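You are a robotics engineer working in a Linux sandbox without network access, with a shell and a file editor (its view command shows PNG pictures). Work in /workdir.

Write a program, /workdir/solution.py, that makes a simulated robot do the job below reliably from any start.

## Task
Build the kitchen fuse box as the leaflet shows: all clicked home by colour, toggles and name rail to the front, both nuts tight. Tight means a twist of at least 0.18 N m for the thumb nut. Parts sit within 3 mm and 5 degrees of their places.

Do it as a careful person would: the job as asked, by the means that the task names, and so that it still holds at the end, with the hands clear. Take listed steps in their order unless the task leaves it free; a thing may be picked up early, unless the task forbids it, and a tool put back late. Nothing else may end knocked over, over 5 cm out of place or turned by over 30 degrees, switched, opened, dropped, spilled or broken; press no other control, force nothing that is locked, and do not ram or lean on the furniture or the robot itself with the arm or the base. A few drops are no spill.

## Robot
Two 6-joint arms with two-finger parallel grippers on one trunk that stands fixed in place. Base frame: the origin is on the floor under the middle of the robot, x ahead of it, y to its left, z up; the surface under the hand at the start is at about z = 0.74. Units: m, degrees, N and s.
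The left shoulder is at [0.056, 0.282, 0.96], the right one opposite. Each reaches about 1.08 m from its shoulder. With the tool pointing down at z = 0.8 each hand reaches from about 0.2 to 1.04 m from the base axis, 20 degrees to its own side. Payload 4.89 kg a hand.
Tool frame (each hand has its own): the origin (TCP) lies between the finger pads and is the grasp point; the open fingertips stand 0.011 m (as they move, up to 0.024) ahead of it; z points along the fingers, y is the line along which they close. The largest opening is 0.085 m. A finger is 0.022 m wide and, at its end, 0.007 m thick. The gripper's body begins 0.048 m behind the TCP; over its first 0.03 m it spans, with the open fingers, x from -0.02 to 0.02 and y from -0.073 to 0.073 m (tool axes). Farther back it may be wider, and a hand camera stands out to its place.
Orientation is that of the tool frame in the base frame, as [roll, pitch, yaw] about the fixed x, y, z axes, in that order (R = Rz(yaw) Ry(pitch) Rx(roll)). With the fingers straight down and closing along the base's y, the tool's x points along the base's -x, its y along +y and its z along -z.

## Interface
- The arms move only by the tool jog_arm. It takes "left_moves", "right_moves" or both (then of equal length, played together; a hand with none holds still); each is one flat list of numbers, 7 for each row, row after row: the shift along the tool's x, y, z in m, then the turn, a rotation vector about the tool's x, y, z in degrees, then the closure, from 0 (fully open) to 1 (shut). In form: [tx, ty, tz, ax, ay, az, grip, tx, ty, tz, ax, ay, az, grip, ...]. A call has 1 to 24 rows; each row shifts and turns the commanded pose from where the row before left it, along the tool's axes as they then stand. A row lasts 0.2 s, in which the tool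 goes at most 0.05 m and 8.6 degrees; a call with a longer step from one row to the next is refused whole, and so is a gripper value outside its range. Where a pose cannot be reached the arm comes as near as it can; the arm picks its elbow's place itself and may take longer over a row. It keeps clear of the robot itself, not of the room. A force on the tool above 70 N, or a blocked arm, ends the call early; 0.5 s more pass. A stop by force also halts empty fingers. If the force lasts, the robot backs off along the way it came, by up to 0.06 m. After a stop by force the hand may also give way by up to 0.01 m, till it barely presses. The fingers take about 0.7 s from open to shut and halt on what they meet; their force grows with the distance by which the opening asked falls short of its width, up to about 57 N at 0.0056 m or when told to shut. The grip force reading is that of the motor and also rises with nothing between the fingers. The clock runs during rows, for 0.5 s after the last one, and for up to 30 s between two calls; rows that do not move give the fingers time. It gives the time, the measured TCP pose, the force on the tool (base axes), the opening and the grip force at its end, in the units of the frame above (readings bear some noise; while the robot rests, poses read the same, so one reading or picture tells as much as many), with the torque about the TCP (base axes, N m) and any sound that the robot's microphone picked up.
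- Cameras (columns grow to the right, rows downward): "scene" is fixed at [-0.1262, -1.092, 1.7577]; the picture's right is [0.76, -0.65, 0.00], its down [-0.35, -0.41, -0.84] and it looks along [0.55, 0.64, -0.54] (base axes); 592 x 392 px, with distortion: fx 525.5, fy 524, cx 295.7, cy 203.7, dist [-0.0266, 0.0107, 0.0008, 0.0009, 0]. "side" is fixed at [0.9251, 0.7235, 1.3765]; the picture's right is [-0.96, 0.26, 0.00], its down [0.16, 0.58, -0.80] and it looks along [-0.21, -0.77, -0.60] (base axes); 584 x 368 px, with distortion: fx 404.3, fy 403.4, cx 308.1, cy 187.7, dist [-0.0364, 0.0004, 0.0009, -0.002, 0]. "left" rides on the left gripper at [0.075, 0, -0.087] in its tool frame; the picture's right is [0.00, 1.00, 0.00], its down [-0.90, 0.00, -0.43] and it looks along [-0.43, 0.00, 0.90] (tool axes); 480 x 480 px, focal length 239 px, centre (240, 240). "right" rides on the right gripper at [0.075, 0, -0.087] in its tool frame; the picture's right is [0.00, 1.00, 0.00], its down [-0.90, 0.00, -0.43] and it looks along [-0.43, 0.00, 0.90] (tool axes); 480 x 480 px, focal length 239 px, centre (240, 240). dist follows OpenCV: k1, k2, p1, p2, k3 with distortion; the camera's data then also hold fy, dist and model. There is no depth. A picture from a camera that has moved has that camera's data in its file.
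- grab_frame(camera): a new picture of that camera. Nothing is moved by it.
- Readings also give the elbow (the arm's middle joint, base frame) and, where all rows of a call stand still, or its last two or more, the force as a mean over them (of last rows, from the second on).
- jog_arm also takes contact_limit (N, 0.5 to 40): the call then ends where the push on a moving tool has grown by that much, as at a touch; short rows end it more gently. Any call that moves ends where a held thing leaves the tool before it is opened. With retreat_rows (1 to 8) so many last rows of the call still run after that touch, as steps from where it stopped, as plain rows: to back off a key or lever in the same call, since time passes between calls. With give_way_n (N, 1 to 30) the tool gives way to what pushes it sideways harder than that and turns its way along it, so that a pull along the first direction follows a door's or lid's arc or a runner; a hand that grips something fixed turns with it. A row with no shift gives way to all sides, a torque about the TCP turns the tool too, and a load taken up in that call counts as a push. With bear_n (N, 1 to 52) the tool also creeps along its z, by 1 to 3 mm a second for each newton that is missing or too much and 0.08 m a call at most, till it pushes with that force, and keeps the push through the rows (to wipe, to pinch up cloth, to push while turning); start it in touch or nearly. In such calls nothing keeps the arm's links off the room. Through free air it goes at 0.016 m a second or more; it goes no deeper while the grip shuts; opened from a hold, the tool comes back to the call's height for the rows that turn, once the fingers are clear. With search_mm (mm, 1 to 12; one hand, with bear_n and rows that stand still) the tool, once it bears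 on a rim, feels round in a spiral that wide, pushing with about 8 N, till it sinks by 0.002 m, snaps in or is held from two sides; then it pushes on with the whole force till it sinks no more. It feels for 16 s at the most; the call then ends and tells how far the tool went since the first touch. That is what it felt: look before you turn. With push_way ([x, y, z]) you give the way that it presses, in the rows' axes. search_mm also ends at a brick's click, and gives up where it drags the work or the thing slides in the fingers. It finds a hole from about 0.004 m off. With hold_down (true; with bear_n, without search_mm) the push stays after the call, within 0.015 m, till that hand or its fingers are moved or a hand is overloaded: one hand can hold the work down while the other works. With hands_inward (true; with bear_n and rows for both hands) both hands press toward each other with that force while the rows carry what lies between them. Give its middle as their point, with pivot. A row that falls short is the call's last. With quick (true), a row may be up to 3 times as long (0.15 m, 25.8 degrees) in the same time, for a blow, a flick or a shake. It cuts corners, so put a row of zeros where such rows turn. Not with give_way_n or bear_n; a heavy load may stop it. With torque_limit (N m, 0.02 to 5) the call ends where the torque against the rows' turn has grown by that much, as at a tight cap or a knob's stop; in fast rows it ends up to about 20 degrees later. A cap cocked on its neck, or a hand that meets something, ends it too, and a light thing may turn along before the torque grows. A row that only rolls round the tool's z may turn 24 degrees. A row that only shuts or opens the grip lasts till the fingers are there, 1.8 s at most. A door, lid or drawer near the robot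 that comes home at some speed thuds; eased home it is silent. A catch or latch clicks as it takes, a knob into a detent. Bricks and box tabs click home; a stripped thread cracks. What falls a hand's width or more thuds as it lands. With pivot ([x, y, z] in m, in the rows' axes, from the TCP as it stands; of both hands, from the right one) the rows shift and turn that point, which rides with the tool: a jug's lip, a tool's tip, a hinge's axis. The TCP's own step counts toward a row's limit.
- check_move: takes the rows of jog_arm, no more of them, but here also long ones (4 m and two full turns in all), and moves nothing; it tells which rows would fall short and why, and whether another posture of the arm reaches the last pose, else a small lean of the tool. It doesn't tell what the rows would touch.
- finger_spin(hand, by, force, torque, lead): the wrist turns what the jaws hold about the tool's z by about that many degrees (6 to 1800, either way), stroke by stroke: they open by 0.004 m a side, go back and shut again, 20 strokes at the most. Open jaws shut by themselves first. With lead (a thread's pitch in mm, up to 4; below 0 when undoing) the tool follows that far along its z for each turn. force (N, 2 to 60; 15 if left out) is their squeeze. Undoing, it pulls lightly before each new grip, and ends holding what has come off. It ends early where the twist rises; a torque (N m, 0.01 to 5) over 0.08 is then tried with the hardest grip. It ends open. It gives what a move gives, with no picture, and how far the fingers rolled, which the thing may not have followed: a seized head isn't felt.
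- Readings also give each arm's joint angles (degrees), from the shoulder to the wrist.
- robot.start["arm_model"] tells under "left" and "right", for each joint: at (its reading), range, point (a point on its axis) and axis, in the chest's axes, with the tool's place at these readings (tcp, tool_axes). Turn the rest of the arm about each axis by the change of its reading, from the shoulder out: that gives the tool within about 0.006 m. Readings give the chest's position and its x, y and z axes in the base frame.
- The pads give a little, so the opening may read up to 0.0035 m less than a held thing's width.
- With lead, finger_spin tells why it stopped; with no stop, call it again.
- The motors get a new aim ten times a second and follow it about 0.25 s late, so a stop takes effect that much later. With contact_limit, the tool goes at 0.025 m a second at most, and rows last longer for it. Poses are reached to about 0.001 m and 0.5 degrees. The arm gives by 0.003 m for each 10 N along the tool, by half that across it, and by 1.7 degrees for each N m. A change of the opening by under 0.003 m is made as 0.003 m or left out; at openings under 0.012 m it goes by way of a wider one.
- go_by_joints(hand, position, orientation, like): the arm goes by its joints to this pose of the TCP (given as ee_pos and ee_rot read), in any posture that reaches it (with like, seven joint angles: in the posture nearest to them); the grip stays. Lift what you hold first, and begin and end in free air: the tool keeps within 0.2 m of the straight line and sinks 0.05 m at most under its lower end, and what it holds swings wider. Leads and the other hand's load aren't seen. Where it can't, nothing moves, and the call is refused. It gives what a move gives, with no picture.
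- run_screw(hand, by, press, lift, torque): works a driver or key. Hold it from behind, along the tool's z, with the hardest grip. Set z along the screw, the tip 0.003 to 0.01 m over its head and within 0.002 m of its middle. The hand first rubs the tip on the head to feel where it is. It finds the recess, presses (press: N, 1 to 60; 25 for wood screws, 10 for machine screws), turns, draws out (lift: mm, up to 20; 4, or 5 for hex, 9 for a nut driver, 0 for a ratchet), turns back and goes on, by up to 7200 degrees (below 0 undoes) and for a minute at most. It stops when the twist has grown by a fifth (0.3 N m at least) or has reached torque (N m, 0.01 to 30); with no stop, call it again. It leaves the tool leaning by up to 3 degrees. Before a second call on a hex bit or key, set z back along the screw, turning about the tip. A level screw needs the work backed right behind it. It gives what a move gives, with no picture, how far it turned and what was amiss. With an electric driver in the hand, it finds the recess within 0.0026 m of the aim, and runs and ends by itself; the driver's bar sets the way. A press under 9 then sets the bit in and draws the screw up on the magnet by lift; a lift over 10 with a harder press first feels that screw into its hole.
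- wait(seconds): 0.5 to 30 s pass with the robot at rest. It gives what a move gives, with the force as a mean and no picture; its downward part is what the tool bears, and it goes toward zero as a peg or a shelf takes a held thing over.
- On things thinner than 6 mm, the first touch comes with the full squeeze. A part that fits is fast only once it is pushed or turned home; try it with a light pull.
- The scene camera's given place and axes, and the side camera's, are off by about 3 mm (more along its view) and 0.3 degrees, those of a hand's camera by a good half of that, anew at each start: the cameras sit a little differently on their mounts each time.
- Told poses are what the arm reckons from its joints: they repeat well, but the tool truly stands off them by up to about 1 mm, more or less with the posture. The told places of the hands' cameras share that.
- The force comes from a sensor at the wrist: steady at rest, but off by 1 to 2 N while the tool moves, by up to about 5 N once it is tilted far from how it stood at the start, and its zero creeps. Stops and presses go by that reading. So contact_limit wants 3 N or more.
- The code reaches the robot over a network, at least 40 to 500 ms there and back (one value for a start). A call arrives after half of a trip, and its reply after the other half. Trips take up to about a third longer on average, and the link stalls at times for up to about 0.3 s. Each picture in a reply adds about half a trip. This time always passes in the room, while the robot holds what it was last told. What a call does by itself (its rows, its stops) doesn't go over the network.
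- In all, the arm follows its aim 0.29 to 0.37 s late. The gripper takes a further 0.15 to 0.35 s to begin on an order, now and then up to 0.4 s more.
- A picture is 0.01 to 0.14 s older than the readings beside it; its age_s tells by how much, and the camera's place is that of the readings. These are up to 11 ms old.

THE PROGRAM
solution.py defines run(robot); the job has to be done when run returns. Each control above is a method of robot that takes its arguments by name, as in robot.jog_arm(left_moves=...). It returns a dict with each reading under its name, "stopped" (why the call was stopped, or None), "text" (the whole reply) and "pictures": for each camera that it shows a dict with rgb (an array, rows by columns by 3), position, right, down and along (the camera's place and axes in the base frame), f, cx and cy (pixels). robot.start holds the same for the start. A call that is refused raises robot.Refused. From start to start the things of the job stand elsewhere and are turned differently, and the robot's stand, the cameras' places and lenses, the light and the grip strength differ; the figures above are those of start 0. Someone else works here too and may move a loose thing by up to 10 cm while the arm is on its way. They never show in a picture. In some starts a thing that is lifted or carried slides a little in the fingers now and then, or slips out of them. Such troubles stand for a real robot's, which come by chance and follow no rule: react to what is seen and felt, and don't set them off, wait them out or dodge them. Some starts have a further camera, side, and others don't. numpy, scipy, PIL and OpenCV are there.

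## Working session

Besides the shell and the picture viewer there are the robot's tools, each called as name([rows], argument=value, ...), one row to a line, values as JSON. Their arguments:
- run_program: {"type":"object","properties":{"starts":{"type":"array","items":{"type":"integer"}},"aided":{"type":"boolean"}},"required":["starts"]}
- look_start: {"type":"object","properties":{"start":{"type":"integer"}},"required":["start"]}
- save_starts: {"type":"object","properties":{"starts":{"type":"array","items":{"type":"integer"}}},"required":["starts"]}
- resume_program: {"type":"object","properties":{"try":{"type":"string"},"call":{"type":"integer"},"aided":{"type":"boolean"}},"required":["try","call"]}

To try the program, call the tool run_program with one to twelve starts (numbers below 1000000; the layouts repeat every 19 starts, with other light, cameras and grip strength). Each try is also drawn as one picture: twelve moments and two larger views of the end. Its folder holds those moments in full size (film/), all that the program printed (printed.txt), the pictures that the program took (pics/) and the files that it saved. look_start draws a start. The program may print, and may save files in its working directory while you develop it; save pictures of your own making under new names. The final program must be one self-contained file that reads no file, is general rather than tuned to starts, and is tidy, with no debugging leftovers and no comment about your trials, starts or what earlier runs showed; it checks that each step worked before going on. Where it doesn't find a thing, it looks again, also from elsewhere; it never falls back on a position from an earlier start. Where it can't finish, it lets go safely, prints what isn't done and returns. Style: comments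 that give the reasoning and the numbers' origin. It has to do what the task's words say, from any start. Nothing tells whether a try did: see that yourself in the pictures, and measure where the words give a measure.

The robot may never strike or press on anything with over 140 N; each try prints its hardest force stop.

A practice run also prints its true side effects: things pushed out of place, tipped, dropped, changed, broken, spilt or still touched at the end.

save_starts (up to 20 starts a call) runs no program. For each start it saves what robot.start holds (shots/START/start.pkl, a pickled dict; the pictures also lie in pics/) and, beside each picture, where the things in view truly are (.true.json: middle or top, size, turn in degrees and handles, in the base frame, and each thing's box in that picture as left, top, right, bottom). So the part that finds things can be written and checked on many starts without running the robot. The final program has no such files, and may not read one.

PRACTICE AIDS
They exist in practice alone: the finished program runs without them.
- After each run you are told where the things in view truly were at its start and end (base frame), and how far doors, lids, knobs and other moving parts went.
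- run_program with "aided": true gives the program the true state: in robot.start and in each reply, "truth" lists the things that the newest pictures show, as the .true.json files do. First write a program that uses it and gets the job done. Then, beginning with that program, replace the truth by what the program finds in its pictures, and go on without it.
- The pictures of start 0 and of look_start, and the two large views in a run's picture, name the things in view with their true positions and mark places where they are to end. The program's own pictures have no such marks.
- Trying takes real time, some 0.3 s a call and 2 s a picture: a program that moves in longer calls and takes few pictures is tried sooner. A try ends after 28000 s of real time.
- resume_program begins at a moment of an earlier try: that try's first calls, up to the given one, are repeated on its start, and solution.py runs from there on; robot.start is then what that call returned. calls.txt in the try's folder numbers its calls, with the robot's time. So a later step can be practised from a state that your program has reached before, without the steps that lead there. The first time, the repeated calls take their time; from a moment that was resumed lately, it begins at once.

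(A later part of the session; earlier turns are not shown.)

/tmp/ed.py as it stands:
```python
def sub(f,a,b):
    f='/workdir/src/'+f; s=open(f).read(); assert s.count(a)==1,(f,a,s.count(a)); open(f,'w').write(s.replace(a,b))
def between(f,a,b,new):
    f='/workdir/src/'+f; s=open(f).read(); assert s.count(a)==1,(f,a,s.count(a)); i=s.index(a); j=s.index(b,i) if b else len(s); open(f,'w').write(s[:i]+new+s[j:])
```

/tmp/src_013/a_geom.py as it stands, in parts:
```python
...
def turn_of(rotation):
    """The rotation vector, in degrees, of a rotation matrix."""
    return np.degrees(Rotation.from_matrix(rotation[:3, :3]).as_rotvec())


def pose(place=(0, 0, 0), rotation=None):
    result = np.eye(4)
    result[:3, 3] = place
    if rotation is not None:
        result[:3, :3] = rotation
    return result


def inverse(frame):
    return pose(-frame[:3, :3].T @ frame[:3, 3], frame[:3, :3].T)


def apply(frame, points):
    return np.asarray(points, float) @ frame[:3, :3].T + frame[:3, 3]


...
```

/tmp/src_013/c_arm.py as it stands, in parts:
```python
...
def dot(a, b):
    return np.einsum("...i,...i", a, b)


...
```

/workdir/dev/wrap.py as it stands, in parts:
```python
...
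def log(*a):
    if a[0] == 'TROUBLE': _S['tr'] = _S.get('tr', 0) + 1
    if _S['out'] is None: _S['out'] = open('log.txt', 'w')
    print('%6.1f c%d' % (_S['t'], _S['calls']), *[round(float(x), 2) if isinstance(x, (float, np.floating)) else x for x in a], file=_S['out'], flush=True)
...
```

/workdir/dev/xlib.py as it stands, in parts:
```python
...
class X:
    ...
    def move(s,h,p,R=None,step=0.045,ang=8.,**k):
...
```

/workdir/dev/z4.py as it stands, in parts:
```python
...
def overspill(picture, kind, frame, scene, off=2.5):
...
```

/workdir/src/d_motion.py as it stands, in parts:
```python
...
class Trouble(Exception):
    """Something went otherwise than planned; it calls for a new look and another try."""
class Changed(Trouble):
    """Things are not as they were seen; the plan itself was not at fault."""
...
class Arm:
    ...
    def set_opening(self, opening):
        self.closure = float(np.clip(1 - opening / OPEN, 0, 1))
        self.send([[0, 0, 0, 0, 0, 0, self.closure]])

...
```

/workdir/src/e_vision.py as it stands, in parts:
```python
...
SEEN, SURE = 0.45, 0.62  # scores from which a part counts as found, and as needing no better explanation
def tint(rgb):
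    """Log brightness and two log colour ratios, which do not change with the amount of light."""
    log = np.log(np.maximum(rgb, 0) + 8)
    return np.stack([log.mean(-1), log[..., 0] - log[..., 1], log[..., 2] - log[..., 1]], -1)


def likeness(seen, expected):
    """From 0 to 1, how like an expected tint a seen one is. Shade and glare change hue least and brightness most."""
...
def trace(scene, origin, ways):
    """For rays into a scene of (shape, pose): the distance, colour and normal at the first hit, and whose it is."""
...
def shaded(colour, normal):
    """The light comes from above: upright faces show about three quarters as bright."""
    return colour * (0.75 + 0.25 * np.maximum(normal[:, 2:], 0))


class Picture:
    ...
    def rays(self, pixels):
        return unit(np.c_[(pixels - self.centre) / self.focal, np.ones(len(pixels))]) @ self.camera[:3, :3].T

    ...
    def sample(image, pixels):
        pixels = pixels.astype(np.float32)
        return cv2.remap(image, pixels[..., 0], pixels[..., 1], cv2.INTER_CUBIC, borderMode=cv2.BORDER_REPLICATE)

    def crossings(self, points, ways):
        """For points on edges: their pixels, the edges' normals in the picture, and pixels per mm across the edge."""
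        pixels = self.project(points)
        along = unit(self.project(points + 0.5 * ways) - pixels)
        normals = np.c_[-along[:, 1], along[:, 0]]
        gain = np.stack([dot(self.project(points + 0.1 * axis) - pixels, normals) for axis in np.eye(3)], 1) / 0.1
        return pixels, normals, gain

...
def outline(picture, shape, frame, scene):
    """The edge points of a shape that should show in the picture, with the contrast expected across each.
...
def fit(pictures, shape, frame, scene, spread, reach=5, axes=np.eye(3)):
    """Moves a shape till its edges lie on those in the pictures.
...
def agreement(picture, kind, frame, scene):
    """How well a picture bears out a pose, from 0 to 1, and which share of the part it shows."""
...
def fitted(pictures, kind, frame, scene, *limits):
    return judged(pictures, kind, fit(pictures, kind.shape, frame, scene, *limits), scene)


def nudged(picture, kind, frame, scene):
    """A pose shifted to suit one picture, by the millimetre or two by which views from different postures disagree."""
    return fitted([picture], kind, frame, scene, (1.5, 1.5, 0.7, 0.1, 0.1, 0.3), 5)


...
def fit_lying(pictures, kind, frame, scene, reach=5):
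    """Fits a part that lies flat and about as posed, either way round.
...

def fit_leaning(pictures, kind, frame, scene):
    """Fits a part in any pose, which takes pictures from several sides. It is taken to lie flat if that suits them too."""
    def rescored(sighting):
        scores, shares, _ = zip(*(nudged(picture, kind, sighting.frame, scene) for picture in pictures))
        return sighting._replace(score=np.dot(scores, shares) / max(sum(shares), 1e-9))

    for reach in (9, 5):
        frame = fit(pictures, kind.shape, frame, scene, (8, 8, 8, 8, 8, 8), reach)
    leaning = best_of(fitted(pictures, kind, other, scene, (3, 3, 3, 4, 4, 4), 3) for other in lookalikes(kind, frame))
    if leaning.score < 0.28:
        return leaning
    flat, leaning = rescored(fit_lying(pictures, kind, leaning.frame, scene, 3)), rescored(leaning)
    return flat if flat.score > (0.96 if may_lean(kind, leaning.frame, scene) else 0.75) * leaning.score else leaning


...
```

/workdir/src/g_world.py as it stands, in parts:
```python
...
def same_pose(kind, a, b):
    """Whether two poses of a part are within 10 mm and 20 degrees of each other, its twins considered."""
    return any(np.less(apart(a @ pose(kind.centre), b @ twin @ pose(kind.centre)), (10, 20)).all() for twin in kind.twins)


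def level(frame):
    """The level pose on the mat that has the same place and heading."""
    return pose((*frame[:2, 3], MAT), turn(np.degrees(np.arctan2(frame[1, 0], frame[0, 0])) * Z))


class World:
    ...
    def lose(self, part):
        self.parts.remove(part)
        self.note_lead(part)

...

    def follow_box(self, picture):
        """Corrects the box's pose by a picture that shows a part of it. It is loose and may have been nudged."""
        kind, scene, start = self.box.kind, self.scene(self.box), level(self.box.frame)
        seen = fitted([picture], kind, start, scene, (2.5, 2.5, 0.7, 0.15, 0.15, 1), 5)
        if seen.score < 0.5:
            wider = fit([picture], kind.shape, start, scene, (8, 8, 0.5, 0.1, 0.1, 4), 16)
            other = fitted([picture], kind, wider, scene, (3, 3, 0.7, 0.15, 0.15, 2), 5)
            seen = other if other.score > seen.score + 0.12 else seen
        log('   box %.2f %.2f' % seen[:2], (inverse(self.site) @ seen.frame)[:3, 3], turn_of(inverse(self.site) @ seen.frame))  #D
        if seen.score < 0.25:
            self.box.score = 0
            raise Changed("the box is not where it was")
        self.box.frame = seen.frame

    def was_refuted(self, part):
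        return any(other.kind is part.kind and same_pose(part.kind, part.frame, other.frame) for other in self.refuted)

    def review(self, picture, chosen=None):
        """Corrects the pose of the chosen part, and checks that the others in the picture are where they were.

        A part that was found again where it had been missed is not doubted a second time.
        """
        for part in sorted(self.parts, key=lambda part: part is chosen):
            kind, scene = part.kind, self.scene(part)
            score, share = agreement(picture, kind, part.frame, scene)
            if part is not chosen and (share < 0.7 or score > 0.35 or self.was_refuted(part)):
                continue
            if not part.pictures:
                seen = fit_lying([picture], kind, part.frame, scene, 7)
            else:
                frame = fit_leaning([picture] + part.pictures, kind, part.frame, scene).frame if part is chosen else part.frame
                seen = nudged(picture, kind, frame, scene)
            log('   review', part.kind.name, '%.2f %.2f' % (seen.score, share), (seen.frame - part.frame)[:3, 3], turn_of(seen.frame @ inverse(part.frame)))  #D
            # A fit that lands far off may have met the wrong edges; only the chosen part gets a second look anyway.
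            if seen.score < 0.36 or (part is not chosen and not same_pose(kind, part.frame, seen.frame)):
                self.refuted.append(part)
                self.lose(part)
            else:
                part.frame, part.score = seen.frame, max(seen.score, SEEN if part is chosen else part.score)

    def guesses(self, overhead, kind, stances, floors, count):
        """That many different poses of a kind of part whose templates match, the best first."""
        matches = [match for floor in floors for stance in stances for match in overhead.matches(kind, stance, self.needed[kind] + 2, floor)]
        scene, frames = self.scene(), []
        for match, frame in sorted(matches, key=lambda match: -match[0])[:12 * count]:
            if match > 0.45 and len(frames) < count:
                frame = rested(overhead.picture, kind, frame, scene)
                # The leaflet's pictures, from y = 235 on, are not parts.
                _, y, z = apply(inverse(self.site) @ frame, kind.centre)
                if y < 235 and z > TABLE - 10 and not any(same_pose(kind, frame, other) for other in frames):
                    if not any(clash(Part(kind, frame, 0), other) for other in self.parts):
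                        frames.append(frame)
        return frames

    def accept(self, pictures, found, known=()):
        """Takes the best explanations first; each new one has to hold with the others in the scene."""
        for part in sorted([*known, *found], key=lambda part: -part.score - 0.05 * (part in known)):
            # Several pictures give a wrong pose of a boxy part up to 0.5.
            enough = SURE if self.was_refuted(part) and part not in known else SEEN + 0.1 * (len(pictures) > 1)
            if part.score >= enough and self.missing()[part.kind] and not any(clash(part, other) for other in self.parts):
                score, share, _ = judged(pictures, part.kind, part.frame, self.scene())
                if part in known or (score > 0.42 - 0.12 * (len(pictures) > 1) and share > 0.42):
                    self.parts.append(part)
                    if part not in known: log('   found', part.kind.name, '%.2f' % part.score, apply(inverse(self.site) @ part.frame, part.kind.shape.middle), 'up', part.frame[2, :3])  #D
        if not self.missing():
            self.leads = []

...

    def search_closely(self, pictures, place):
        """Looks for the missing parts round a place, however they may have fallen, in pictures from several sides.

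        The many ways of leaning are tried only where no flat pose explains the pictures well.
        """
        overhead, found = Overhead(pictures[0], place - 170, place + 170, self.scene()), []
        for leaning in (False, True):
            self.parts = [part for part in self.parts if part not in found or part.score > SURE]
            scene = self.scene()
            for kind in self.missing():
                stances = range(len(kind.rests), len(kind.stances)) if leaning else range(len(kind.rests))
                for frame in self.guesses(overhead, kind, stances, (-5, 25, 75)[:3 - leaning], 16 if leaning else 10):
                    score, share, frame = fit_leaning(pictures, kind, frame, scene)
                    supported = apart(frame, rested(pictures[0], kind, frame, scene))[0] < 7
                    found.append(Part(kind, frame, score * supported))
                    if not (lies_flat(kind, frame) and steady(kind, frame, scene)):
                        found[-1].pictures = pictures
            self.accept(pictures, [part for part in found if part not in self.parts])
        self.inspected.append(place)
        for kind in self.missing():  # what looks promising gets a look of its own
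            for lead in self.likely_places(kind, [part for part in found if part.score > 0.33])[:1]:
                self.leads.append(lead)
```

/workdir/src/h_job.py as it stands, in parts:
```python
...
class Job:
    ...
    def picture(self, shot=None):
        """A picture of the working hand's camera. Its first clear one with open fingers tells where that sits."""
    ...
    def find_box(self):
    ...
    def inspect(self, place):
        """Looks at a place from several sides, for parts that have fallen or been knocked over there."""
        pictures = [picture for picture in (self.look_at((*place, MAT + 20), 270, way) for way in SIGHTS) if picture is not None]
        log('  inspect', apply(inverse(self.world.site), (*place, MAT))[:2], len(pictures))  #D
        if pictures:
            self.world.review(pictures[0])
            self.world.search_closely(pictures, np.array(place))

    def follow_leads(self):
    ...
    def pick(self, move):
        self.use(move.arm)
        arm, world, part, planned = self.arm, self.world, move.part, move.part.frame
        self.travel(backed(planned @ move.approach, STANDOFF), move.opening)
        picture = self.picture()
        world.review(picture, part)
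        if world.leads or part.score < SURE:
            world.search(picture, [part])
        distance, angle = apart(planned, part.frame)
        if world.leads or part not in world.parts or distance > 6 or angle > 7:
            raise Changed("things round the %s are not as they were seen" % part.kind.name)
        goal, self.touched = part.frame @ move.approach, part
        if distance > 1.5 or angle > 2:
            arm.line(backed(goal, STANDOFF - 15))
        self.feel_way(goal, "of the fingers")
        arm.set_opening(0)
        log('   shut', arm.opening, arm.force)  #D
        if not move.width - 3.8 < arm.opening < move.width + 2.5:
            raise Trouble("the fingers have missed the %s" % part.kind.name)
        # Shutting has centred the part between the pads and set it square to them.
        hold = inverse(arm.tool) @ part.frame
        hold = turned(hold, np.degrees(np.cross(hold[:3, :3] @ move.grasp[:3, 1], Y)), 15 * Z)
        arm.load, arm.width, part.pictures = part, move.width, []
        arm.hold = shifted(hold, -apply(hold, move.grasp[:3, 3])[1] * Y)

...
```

```bash
cd /workdir/dev; export OMP_NUM_THREADS=1 OPENBLAS_NUM_THREADS=1; python - <<'E'
from ed import *
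sub('e_vision.py','''def fit_leaning(pictures, kind, frame, scene):
    """Fits a part in any pose, which takes pictures from several sides. It is taken to lie flat if that suits them too."""
    def rescored(sighting):
        scores, shares, _ = zip(*(nudged(picture, kind, sighting.frame, scene) for picture in pictures))
        return sighting._replace(score=np.dot(scores, shares) / max(sum(shares), 1e-9))
''','''def overspill(picture, kind, frame, scene):
    """The share of a part's outline just beyond which its strong colours still show, as they do round a wrong pose."""
    shape = kind.shape
    chosen, _ = outline(picture, shape, frame, scene)
    strong = shape.colours[np.linalg.norm(tint(shape.colours)[:, 1:], axis=1) > 0.3]
    if len(chosen) < 12 or not len(strong):
        return 0.0
    pixels, normals, _ = picture.crossings(apply(frame, shape.edge_points[chosen]), shape.edge_ways[chosen] @ frame[:3, :3].T)
    beside = np.vstack([pixels - 2.5 * normals, pixels + 2.5 * normals])
    _, colour, normal, owner = trace([(shape, frame)] + scene, picture.eye, picture.rays(beside))
    seen = tint(picture.sample(picture.smooth, beside[None])[0])
    spilt = likeness(seen[:, None], tint(0.87 * strong)).max(1) > likeness(seen, tint(shaded(colour, normal))) + 0.25
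    return np.sum(spilt[owner != 0]) / max(np.sum(owner != 0), 1)


def fit_leaning(pictures, kind, frame, scene):
    """Fits a part in any pose, which takes pictures from several sides. It is taken to lie flat if that suits them too."""
    def rescored(sighting):
        views = [nudged(picture, kind, sighting.frame, scene) for picture in pictures]
        scores = [view.score * (1 - overspill(picture, kind, view.frame, scene)) for picture, view in zip(pictures, views)]
        return sighting._replace(score=np.average(scores, weights=[view.share + 1e-9 for view in views]))
''')
between('g_world.py','    def follow_box(self, picture):','    def was_refuted','''    def sight_box(self, picture):
        """Fits the box near where it was. It is loose and may have been nudged."""
        kind, scene, start = self.box.kind, self.scene(self.box), level(self.box.frame)
        seen = fitted([picture], kind, start, scene, (2.5, 2.5, 0.7, 0.15, 0.15, 1), 5)
        if seen.score < 0.5:
            wider = fit([picture], kind.shape, start, scene, (8, 8, 0.5, 0.1, 0.1, 4), 16)
            other = fitted([picture], kind, wider, scene, (3, 3, 0.7, 0.15, 0.15, 2), 5)
            seen = other if other.score > seen.score + 0.12 else seen
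        log('   box %.2f %.2f' % seen[:2], (inverse(self.site) @ seen.frame)[:3, 3], turn_of(inverse(self.site) @ seen.frame))  #D
        return seen

    def follow_box(self, picture):
        """Corrects the box's pose by a picture that shows a part of it."""
        seen = self.sight_box(picture)
        if seen.score < 0.25:
            self.box.score = 0
            raise Changed("the box is not where it was")
        self.box.frame = seen.frame

''')
between('g_world.py','    def review(self, picture, chosen=None):','    def guesses','''    def review(self, picture, chosen=None):
        """Corrects the pose of the chosen part, and checks that the others in the picture are where they were.

        A part that is hidden is not doubted, nor is one that was found again where it had been missed.
        """
        for part in sorted(self.parts, key=lambda part: part is chosen):
            kind, scene, proven = part.kind, self.scene(part), self.was_refuted(part)
            score, share = agreement(picture, kind, part.frame, scene)
            if share < 0.3 or (part is not chosen and (share < 0.7 or score > 0.35 or proven)):
                continue
            if not part.pictures:
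                seen = fit_lying([picture], kind, part.frame, scene, 7)
            elif part is chosen:
                part.pictures = [picture] + part.pictures[-5:]
                seen = nudged(picture, kind, fit_leaning(part.pictures, kind, part.frame, scene).frame, scene)
            else:
                seen = nudged(picture, kind, part.frame, scene)
            log('   review', part.kind.name, '%.2f %.2f' % (seen.score, share), (seen.frame - part.frame)[:3, 3], turn_of(seen.frame @ inverse(part.frame)))  #D
            # A fit that lands far off may have met the wrong edges; only the chosen part gets a second look anyway.
            if seen.score > 0.36 and (part is chosen or same_pose(kind, part.frame, seen.frame)):
                part.frame, part.score = seen.frame, max(seen.score, SEEN if part is chosen else part.score)
            elif not (proven and seen.score > 0.2):
                self.refuted.append(part)
                self.lose(part)

''')
sub('g_world.py','''            # Several pictures give a wrong pose of a boxy part up to 0.5.
            enough = SURE if self.was_refuted(part) and part not in known else SEEN + 0.1 * (len(pictures) > 1)''','''            # Several pictures give a wrong pose of a boxy part up to 0.5.
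            enough = SURE if self.was_refuted(part) and part not in known else SEEN + 0.05 * (len(pictures) > 1)''')
sub('g_world.py','''    def search_closely(self, pictures, place):
''','''    def study(self, pictures, place):
        """Takes in pictures of a place where something has happened. A fallen part may hide the box, or have shifted it."""
        box = self.sight_box(pictures[0])
        if box.share > 0.6 and box.score > 0.5:
            self.box.frame = box.frame
        elif box.share > 0.6:
            self.find_box(pictures[0])
        self.review(pictures[0])
        self.search_closely(pictures, place)

    def search_closely(self, pictures, place):
''')
sub('h_job.py','''            self.world.review(pictures[0])
            self.world.search_closely(pictures, np.array(place))
''','''            self.world.study(pictures, np.array(place))
''')
sub('h_job.py','''        arm.set_opening(0)
        log('   shut', arm.opening, arm.force)  #D
        if not move.width - 3.8 < arm.opening < move.width + 2.5:
            raise Trouble("the fingers have missed the %s" % part.kind.name)
''','''        # 8 mm short of the width gives the full grip. If wide fingers missed and shut, their tips would come far forward.
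        arm.set_opening(move.width - 8 if move.width > 20 else 0)
        log('   shut', arm.opening, arm.force)  #D
        if not move.width - 3.8 < arm.opening < move.width + 2.5:
            raise Trouble("the fingers have missed the %s" % part.kind.name)
        arm.closure = 1
''')
E
grep -n "closure" ../src/*.py | cut -c1-170
```

```text
../src/d_motion.py:167:        self.closure = 0.0  # as last ordered
../src/d_motion.py:195:        """Plays rows of shift, turn and closure. Returns why they ended early, or None."""
../src/d_motion.py:215:        return self.send([[*step[:3, 3], *turn_of(step), self.closure] for step in steps], **options)
../src/d_motion.py:223:        return self.send([[*(self.tool[:3, :3].T @ by / count), 0, 0, 0, self.closure]] * count, **options)
../src/d_motion.py:227:        return self.send([[0, 0, 0, 0, 0, 0, self.closure]] * 2, **options)
../src/d_motion.py:230:        self.closure = float(np.clip(1 - opening / OPEN, 0, 1))
../src/d_motion.py:231:        self.send([[0, 0, 0, 0, 0, 0, self.closure]])
../src/d_motion.py:243:            points, self.closure = np.vstack([points, hand_points(round(opening))]), 1 - opening / OPEN
../src/h_job.py:191:        arm.closure = 1
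../src/h_job.py:343:        arm.closure = 1
../src/h_job.py:374:            arm.closure = 1 - arm.opening / OPEN
../src/h_job.py:399:                    self.let_go(min(OPEN, arm.opening + 8 * (arm.closure == 1)))
```

```bash
cd /workdir && wc -l src/*.py
```

```text
   135 src/a_geom.py
   166 src/b_parts.py
   149 src/c_arm.py
   278 src/d_motion.py
   491 src/e_vision.py
   189 src/f_plan.py
   243 src/g_world.py
   470 src/h_job.py
  2121 total
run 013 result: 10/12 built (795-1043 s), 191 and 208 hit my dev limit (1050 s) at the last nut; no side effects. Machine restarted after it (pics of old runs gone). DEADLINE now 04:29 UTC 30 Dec
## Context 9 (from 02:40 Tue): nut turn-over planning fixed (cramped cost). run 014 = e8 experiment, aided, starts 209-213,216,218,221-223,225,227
```

```bash
cd /workdir && cat src/h_job.py
```

```text
# ---------------------------------------------------------------------------------------------------- the job

PARK = np.array((430, -620, 1090))  # for the right hand: beside the table, out of the other arm's way
# Where to look for parts, in the box's frame: the first three views cover the board, the rest also the table.
LOOKOUTS = [(250, 15), (0, 50), (-250, 25), (-270, -90), (0, -130), (250, -130), (200, 130), (-130, 150), (200, -270), (-200, -270)]
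SIGHTS = [-Z] + [unit((x, y, -2.4)) for x, y in ((1, 0.9), (1, -0.9), (-1, 0))]  # the ways to look at a fallen part
TIGHT = 0.27  # N m: half as much again as the task asks for
PATIENCE = 3200  # s: over three times what the job takes


class Job:
    def __init__(self, robot):
        self.robot, self.world = robot, World()
        self.arms = [Arm(robot, side) for side in ("left", "right")]
        self.arm = self.arms[0]  # the one at work; the other is parked
        self.done = 0  # how many of the steps
        self.touched = None  # the part that the present try has come close to

    # ------------------------------------------------------------ getting about and looking

    def travel(self, goal, opening=None):
        self.arm.travel(goal, self.world.obstacles(self.arm.load), self.world.site, opening)

    def fly(self, goal):
        """Takes the empty hand to a pose, all the way above any part that may lie unseen."""
        arm = self.arm
        above = raised(arm.side, arm.tool, arm.points(), MAT + TALLEST + 18)
        if above is not None and apart(above, arm.tool)[0] > 3:
            arm.line(above, step=30)
        arm.travel(goal, self.world.obstacles(unknown=True), self.world.site, OPEN)

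    def park(self):
        self.fly(pose(PARK * mirror(self.arm.side), DOWN))

    def use(self, arm):
        if arm is not self.arm:
            self.park()
            self.arm = arm

    def picture(self, shot=None):
        """A picture of the working hand's camera. Its first clear one with open fingers tells where that sits."""
        arm = self.arm
        shot = shot or self.robot.grab_frame(camera=arm.side)["pictures"][arm.side]
        if arm.mount is CAMERA and arm.opening > OPEN - 1:
            arm.mount = find_mount(shot)
        picture = Picture(shot, arm.mount, arm.opening)
        arm.locate(picture.tool)
        note(self, picture)  #D
        return picture

    def look_at(self, target, distance, way=-Z):
        """A picture of a point from about that far and along about that way; None if no hand can get there."""
        obstacles = self.world.obstacles(unknown=True)
        views = [(*view_of(arm, obstacles, np.array(target, float), distance, way), arm) for arm in self.arms]
        _, tool, arm = min(views, key=lambda view: view[0] + (0 if view[2] is self.arm else 90))
        if tool is None:
            return None
        self.use(arm)
        self.fly(tool)
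        return self.picture()

    def find_box(self):
        world = self.world
        targets = [(740, 0), (880, 0), (560, 0), (700, 220), (700, -220)]
        for x, y in targets if world.site is None else [world.box.frame[:2, 3]] + targets:
            picture = self.look_at((x, y, MAT), 480 if world.site is None else 380)
            if picture is not None:
                world.find_box(picture)
            if world.box.score:
                if world.site is None:
                    world.site = world.box.frame
                return
        raise GiveUp("the box cannot be found")

    def inspect(self, place):
        """Looks at a place from several sides, for parts that have fallen or been knocked over there."""
        pictures = [picture for picture in (self.look_at((*place, MAT + 20), 270, way) for way in SIGHTS) if picture is not None]
        log('  inspect', apply(inverse(self.world.site), (*place, MAT))[:2], len(pictures))  #D
        if pictures:
            self.world.study(pictures, np.array(place))

    def follow_leads(self):
        for _ in range(4):
            if self.world.leads:
                self.inspect(self.world.leads.pop(0))

    def find_parts(self, kind):
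        """Looks from one place after another for all that is missing, and most closely for the kind needed next."""
        world = self.world
        lookouts = apply(world.site, [(x, y, 0) for x, y in LOOKOUTS])
        if not self.done and not world.parts:
            for target in lookouts[:3]:
                picture = self.look_at(target, 320)
                if picture is not None:
                    world.search(picture, world.parts, usual=True)
        for target in [*lookouts[3:], *lookouts[:3]]:
            self.follow_leads()
            picture = self.look_at(target, 270) if world.missing() else None
            if picture is not None:
                world.review(picture)
                world.search(picture, world.parts)
        for lost in world.missing():
            everywhere = list(lookouts[:, :2]) * (lost is kind and not world.at_hand(kind))
            for place in world.likely_places(lost, world.glimpses)[:2] + everywhere:
                if world.missing()[lost]:
                    self.inspect(place)
                    self.follow_leads()
        world.leads, world.inspected, world.glimpses = [], [], []

    # ------------------------------------------------------------ moving a part

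    def plan(self, kind, place, unrest):
        """The next move for a step: straight to the place if a grasp allows it, else to a better start."""
        world = self.world

        def cheapest(parts, targets, box=None, skew=(0, 0)):
            moves = [best_move(self.arms, self.arm, part, targets(part), world.obstacles(part), box, unrest, skew) for part in parts]
            return min((move for move in moves if move), key=lambda move: move.cost, default=None)

        def home(part):
            return [(world.box.frame @ place @ twin, 0) for twin in kind.twins if twin[2, 2] > 0]

        def set_down(part, count=None):
            """Poses on the bare table, each with the cost of the moves that it leaves to be made."""
            rests, targets = part.kind.rests[part.kind is BUSBAR:][:count], []  # the busbar stands upright only in its rest
            middles = [pose(apply(world.site, (0, -225, TABLE)), turn(yaw * Z)) @ rests[0] for yaw in range(0, 360, 30)]
            for rest in rests:
                frames = [frame for yaw in range(0, 360, 30) for frame in world.free_places(part, turn(yaw * Z) @ rest[:3, :3])
                          if max(apart(frame, part.frame)) > 12]
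                if frames:
                    places = np.array([apply(frame, part.kind.centre) for frame in frames])
                    # The part that is needed stays far from the table's edges; others make room for it.
                    costs = 0.04 * np.linalg.norm(places - part.frame[:3, 3], axis=1)
                    costs += np.abs(apply(inverse(world.site), places)[:, 0]) * (0.04 if part.kind is kind else -0.08)
                    if rest is not rests[0] and part.kind is kind:
                        costs += np.minimum(grasps_of(kind).righting_costs(frames, middles, world.site), 260 - 60 * rest[2, 2])
                    targets += zip(frames, costs)
            return targets

        def choices():
            wanted = world.at_hand(kind)
            yield cheapest(wanted, home, world.box.frame)
            yield cheapest(wanted, lambda part: set_down(part, 1))
            yield cheapest(wanted, set_down)
            for skew in SKEWS:
                yield cheapest(wanted, set_down, skew=skew)
            # Last of all, a neighbour is taken away that hems the part in or, if it is not to be seen, may lie on it.
            gaps = {other: separation(wanted[0], other) if wanted else 100 * (not other.pictures) for other in world.parts if other not in wanted}
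            for other in sorted(gaps, key=gaps.get):
                if gaps[other] < 100 and other.kind is not NUT:
                    yield cheapest([other], set_down)

        # A part that has fallen on to the box is in the way of the others.
        strays = [part for part in world.parts if part.kind is not kind and separation(part, world.box) < 3]
        move = cheapest(strays, set_down) or next((move for move in choices() if move), None)
        if move is None:
            raise GiveUp(("no hand can get at the %s" if world.at_hand(kind) else "the %s cannot be found") % kind.name)
        log(' plan', move.part.kind.name, move.arm.side, 'seat' if move.seats else 'put', move.facts, 'lean %.0f %.0f' % (lean_of(move.part.frame @ move.grasp), lean_of(move.target @ move.grasp)), 'w', move.width, move.opening, move.release, 'tip', apply(move.grasp, reach_of_tips(move.width) * Z))  #D
        return move

    def feel_way(self, goal, what):
        """Goes straight to a pose, slowly and ready to stop at a touch. One stop may be the sensor's noise."""
        for _ in range(2):
            if not self.arm.line(goal, contact_limit=6) or apart(self.arm.tool, goal)[0] < 3:
                return
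            log('   touch', apart(self.arm.tool, goal)[0], self.arm.force)  #D
        raise Trouble("something is in the way " + what)

    def pick(self, move):
        self.use(move.arm)
        arm, world, part, planned = self.arm, self.world, move.part, move.part.frame
        self.travel(backed(planned @ move.approach, STANDOFF), move.opening)
        picture = self.picture()
        world.review(picture, part)
        if world.leads or part.score < SURE:
            world.search(picture, [part])
        distance, angle = apart(planned, part.frame)
        if world.leads or part not in world.parts or distance > 6 or angle > 7:
            raise Changed("things round the %s are not as they were seen" % part.kind.name)
        goal, self.touched = part.frame @ move.approach, part
        if distance > 1.5 or angle > 2:
            arm.line(backed(goal, STANDOFF - 15))
        self.feel_way(goal, "of the fingers")
        # 8 mm short of the width gives the full grip. If wide fingers missed and shut, their tips would come far forward.
        arm.set_opening(move.width - 8 if move.width > 20 else 0)
        log('   shut', arm.opening, arm.force)  #D
        if not move.width - 3.8 < arm.opening < move.width + 2.5:
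            raise Trouble("the fingers have missed the %s" % part.kind.name)
        arm.closure = 1
        # Shutting has centred the part between the pads and set it square to them.
        hold = inverse(arm.tool) @ part.frame
        hold = turned(hold, np.degrees(np.cross(hold[:3, :3] @ move.grasp[:3, 1], Y)), 15 * Z)
        arm.load, arm.width, part.pictures = part, move.width, []
        arm.hold = shifted(hold, -apply(hold, move.grasp[:3, 3])[1] * Y)

    def lift(self):
        """Returns whether the load has come free. The first stop may be its weight."""
        arm = self.arm
        lifted = shifted(arm.tool, HOVER * Z)
        if arm.line(lifted, contact_limit=9) and arm.line(lifted, contact_limit=9):
            self.let_go(min(OPEN, arm.width + 6))
            return False
        return True

    def check_hold(self, picture):
        """Corrects the load's pose in the fingers. Returns whether it has slid."""
        arm, part = self.arm, self.arm.load
        score, _, frame = fit_held(picture, part.kind, part.frame, self.world.scene(part))
        distance, angle = apart(part.frame, frame)
        if score < 0.2:
            raise Trouble("the %s does not sit in the fingers as it did" % part.kind.name)
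        arm.hold, part.frame = inverse(arm.tool) @ frame, frame
        return distance > 2.5 or angle > 4

    def let_go(self, opening):
        self.arm.load = None
        self.arm.set_opening(opening)
        self.arm.line(backed(self.arm.tool, RETREAT), step=16)

    def lower(self, goal):
        """Lowers the load toward a pose till it stands. A touch that comes early, as after a slide, has to come twice."""
        arm = self.arm
        for _ in range(4):
            height = arm.tool[2, 3]
            if not arm.line(shifted(goal, -7 * Z), contact_limit=4) or not goal[2, 3] + 3 < arm.tool[2, 3] < height - 1.5:
                return

    def put(self, target, opening):
        """Sets the load down on the table."""
        arm, part = self.arm, self.arm.load
        self.travel(shifted(target, HOVER * Z) @ inverse(arm.hold))
        self.lower(target @ inverse(arm.hold))
        log('   put', (part.frame - target)[:3, 3], arm.force)  #D
        self.let_go(opening)
        part.frame = pose((*part.frame[:2, 3], target[2, 3]), target[:3, :3])

    def press(self, forces, unloaded):
        """Pushes straight down, harder step by step till a click is heard, and takes the push off again.

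        The arm gives by 0.53 mm a newton along the tool; across it, 0.2 mm a newton keep side forces small.
        """
        arm, start, ordered = self.arm, self.arm.tool, np.zeros(3)
        for force in forces:
            if arm.clicked():
                break
            lack, along = force * Z - (arm.force - unloaded), arm.tool[:3, 2]
            step = -0.2 * lack - 0.33 * along * (along @ lack)
            if arm.shift(step):
                raise Trouble("the push was stopped")
            ordered += step
            log('   press', force, arm.force - unloaded, (arm.tool - start)[:3, 3], arm.heard)  #D
        arm.shift((arm.tool - start)[:3, 3] - ordered, step=9)

    def seat(self, move, place):
        """Brings the load into its place, with a look at both of them before each stretch of the way."""
        arm, world, part, kind = self.arm, self.world, move.part, move.part.kind
        spot = min((place @ twin for twin in kind.twins), key=lambda spot: apart(world.box.frame @ spot, move.target)[1])

        def tool_at(offset):
            return world.box.frame @ shifted(spot, offset) @ inverse(arm.hold)

        def gap():
            return (inverse(world.box.frame) @ part.frame)[2, 3] - spot[2, 3]

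        def aim(offset):
            picture = self.picture()
            world.follow_box(picture)
            if self.check_hold(picture):
                joints = joints_for(arm.side, tool_at(0))
                if not in_range(joints, 0.5) or room_at(world.obstacles(part), *posture(arm.side, joints), hand_points(round(arm.opening))) < 0.5:
                    raise Changed("the %s has slid too far in the fingers" % kind.name)
            for _ in range(2):
                if np.linalg.norm((tool_at(offset) - arm.tool)[:3, 3] * (1, 1, 0.2)) > 0.45:
                    self.feel_way(tool_at(offset), "of the " + kind.name)

        def draw_back():
            if arm.line(tool_at(hover), contact_limit=12):
                arm.load = None
                raise Trouble("the %s is jammed" % kind.name)

        hover = kind.entry[-1]
        self.travel(tool_at(kind.entry[0]))
        aim(kind.entry[0])
        for offset in kind.entry[1:]:
            self.feel_way(tool_at(offset), "of the " + kind.name)
        for nudge in ((0, 0, 0), (0, 0, 0), (1, 1, 0), (-1, -1, 0)):
            aim(hover + nudge)
            arm.rest()
            unloaded, arm.heard = arm.force, ""
            arm.line(tool_at(np.add(nudge, -4 * Z)), contact_limit=4)
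            log('   contact', (inverse(world.box.frame) @ part.frame - spot)[:3, 3], arm.force - unloaded)  #D
            if gap() > kind.caught:
                why = arm.rest(bear_n=9, search_mm=3, push_way=(-arm.tool[2, :3]).tolist())
                log('   searched', (inverse(world.box.frame) @ part.frame - spot)[:3, 3], why)  #D
            if gap() < kind.caught or arm.clicked():
                break
            draw_back()
        else:
            raise Trouble("the %s does not go into its place" % kind.name)
        # Cover and nuts have no catch; for the others, the task gives 5 to 45 N.
        self.press({COVER: (6, 12), NUT: (8,)}.get(kind, (14, 26, 37, 47, 56, 58)), unloaded)
        log('   gap', gap())  #D
        if kind is NUT and gap() < 2.5:
            # Its faces look alike, but wrong way up it slips over the thread, which would else stop it 6 mm up.
            draw_back()
            arm.hold, move.target, self.touched = arm.hold @ NUT.twins[1], move.target @ NUT.twins[1], None
            raise Changed("the nut has to be turned over")
        if kind is NUT:
            self.screw_down(place)
        elif not (gap() < 2.5 if kind is COVER else arm.clicked()):
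            draw_back()  # the push may have shifted it in the fingers, so it needs a fresh grasp
            raise Trouble("the %s does not go home" % kind.name)
        self.let_go(move.release)
        self.picture()  #D
        world.build_in(part, self.check_cover(part, place) if kind is COVER else place)

    def check_cover(self, part, place):
        """The cover's true pose on the box, as its holes leave it some play."""
        world = self.world
        score, _, part.frame = fitted([self.picture()], COVER, part.frame, world.scene(part), (2, 2, 2, 1, 1, 1), 5)
        found = inverse(world.box.frame) @ part.frame
        log('   cover %.2f' % score, (found - place)[:3, 3], turn_of(found))  #D
        distance, angle = apart(found, place)
        if score < 0.3 or distance > 4.5 or angle > 3:
            raise Trouble("the cover does not sit right")
        return shifted(place, (found - place)[:3, 3] * (1, 1, 0))

    def stroke(self):
        """Takes a new grip on the nut with the wrist wound back, and turns it as far as the wrist goes.

        The fingers rise by the thread's advance in between, so that they stay at one height. Returns the angle.
        """
        arm = self.arm
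        sense = -1 if arm.side == "left" else 1  # how the last joint counts a turn about the tool's z

        def wrist():
            return sense * joints_for(arm.side, arm.tool)[5]

        back, loose = -166 - wrist(), 1 - 35 / OPEN
        count = int(abs(back) / 23.9) + 1
        arm.closure = 1
        arm.send([[0, 0, 0, 0, 0, 0, loose], [0, 0, -0.92, 0, 0, 0, loose], *[[0, 0, 0, 0, 0, back / count, loose]] * count,
                  [0, 0, 0, 0, 0, 0, loose], [0, 0, 0, 0, 0, 0, 1], [0, 0, 0.92, 0, 0, 0, 1]])
        log('   regrip', arm.opening, arm.force, arm.torque, wrist())  #D
        if not 23 < arm.opening < 30:
            raise Trouble("the nut is not on its stud")
        before = wrist()
        arm.send([[0, 0, 0, 0, 0, 23.7, 1]] * 14, torque_limit=0.09)
        log('   stroke', wrist() - before, arm.force, arm.torque, arm.heard)  #D
        return wrist() - before

    def screw_down(self, place):
        """Runs the nut down its stud and tightens it.

        The thread of 1 mm pitch takes six turns. Long strokes make the most of them; the robot's own finger_spin,
        which is slower but feels the twist, makes the rest. The fingertips stay 7.5 mm over the cover, which is
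        above the breakers' noses and leaves them half of the nut's height at the end.
        """
        arm, world = self.arm, self.world
        axis, arm.load = apply(arm.load.frame, NUT.centre), None
        station = (*axis[:2], (world.box.frame @ place)[2, 3] + 7.5 + reach_of_tips(27))
        turned_by = 0
        for _ in range(3):
            arm.set_opening(35)
            arm.line(pose(station, turned(arm.tool, np.degrees(np.cross(arm.tool[:3, 2], -Z)), axis)[:3, :3]))
            angle = 332
            while turned_by < 1900 and angle > 300:
                angle = self.stroke()
                turned_by += angle
            reply = self.robot.finger_spin(hand=arm.side, by=540, force=30, torque=TIGHT, lead=1)
            arm.read(reply)
            arm.closure = 1 - arm.opening / OPEN
            if "torque asked for" in reply["text"]:
                return
            turned_by += 540
        raise Trouble("the nut does not get tight")

    # ------------------------------------------------------------ the steps

    def set_aside(self, rotation):
        """Puts the load down on the bare table, turned as it was meant to be."""
        arm, part = self.arm, self.arm.load
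        targets = self.world.free_places(part, rotation)
        target = next((target for target in targets if reachable(arm.side, target @ inverse(arm.hold), 0.5)), None)
        if target is None:
            raise GiveUp("there is no place to put the %s down" % part.kind.name)
        self.put(target, arm.width + 8)

    def recover(self, move):
        """Leaves the hand empty and clear of things after a try that has failed. What it has touched is looked for anew."""
        arm, world = self.arm, self.world
        for _ in range(3):
            try:
                if arm.load is not None:
                    self.set_aside(move.target[:3, :3])
                elif arm.opening > 3 and self.touched is not None:
                    self.let_go(min(OPEN, arm.opening + 8 * (arm.closure == 1)))
                break
            except Trouble as trouble:
                log('TROUBLE again', trouble)  #D
        if arm.load is not None:
            raise GiveUp("the %s cannot be put down" % arm.load.kind.name)
        if self.touched in world.parts:
            world.lose(self.touched)

    def fit_in(self, kind, place):
        """One of the leaflet's steps. The unrest grows with each plan that has failed."""
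        world, unrest = self.world, 0
        for attempt in range(20):
            move = self.touched = None
            try:
                if self.arm.time > PATIENCE:
                    raise GiveUp("too much has gone wrong")
                if not world.box.score:
                    self.find_box()
                if world.leads or not world.at_hand(kind):
                    self.find_parts(kind)
                move = self.plan(kind, place, unrest)
                self.pick(move)
                if not self.lift():
                    # Fast in its place already, it has clicked home unheard in an earlier try.
                    if move.seats and kind is not NUT and np.less(apart(move.part.frame, move.target), (3, 4)).all():
                        return world.build_in(move.part, place)
                    raise Trouble("the %s cannot be lifted" % move.part.kind.name)
                if move.seats:
                    return self.seat(move, place)
                self.put(move.target, move.release)
                unrest += 6 * (attempt > 1)
            except GiveUp:
                raise
            except Exception as trouble:  # a refused call or a fit that breaks down is met like any other trouble
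                print("Trying again:", trouble)
                if not isinstance(trouble, Trouble): log('ERROR', __import__('traceback').format_exc())  #D
                log('TROUBLE', trouble)  #D
                unrest += 0 if isinstance(trouble, Changed) else 6
                self.recover(move)
        raise GiveUp("the %s could not be fitted" % kind.name)

    def build(self):
        for self.arm in self.arms:
            self.picture(self.robot.start["pictures"][self.arm.side])
            if self.arm is self.arms[0]:
                self.park()
        for kind, place in STEPS:
            log('STEP', kind.name)  #D
            self.fit_in(kind, pose(place))
            self.done += 1

    def withdraw(self):
        """Gets the hand clear; what it still holds is first lowered till it stands on something."""
        arm = self.arm
        if arm.load is not None:
            with contextlib.suppress(Trouble):
                self.lower(shifted(arm.tool, (MAT + TABLE - apply(arm.load.frame, arm.load.kind.bulk.corners)[:, 2].min()) * Z))
            self.let_go(min(OPEN, arm.width + 8))
        self.park()


def run(robot):
    job = Job(robot)
    try:
        job.build()
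        print("The fuse box is built.")
    except Exception as reason:
        log('GIVEUP', __import__('traceback').format_exc())  #D
        print("Not done: %s. Still to fit: %s." % (reason, ", ".join(kind.name for kind, _ in STEPS[job.done:])))
        job.withdraw()
```

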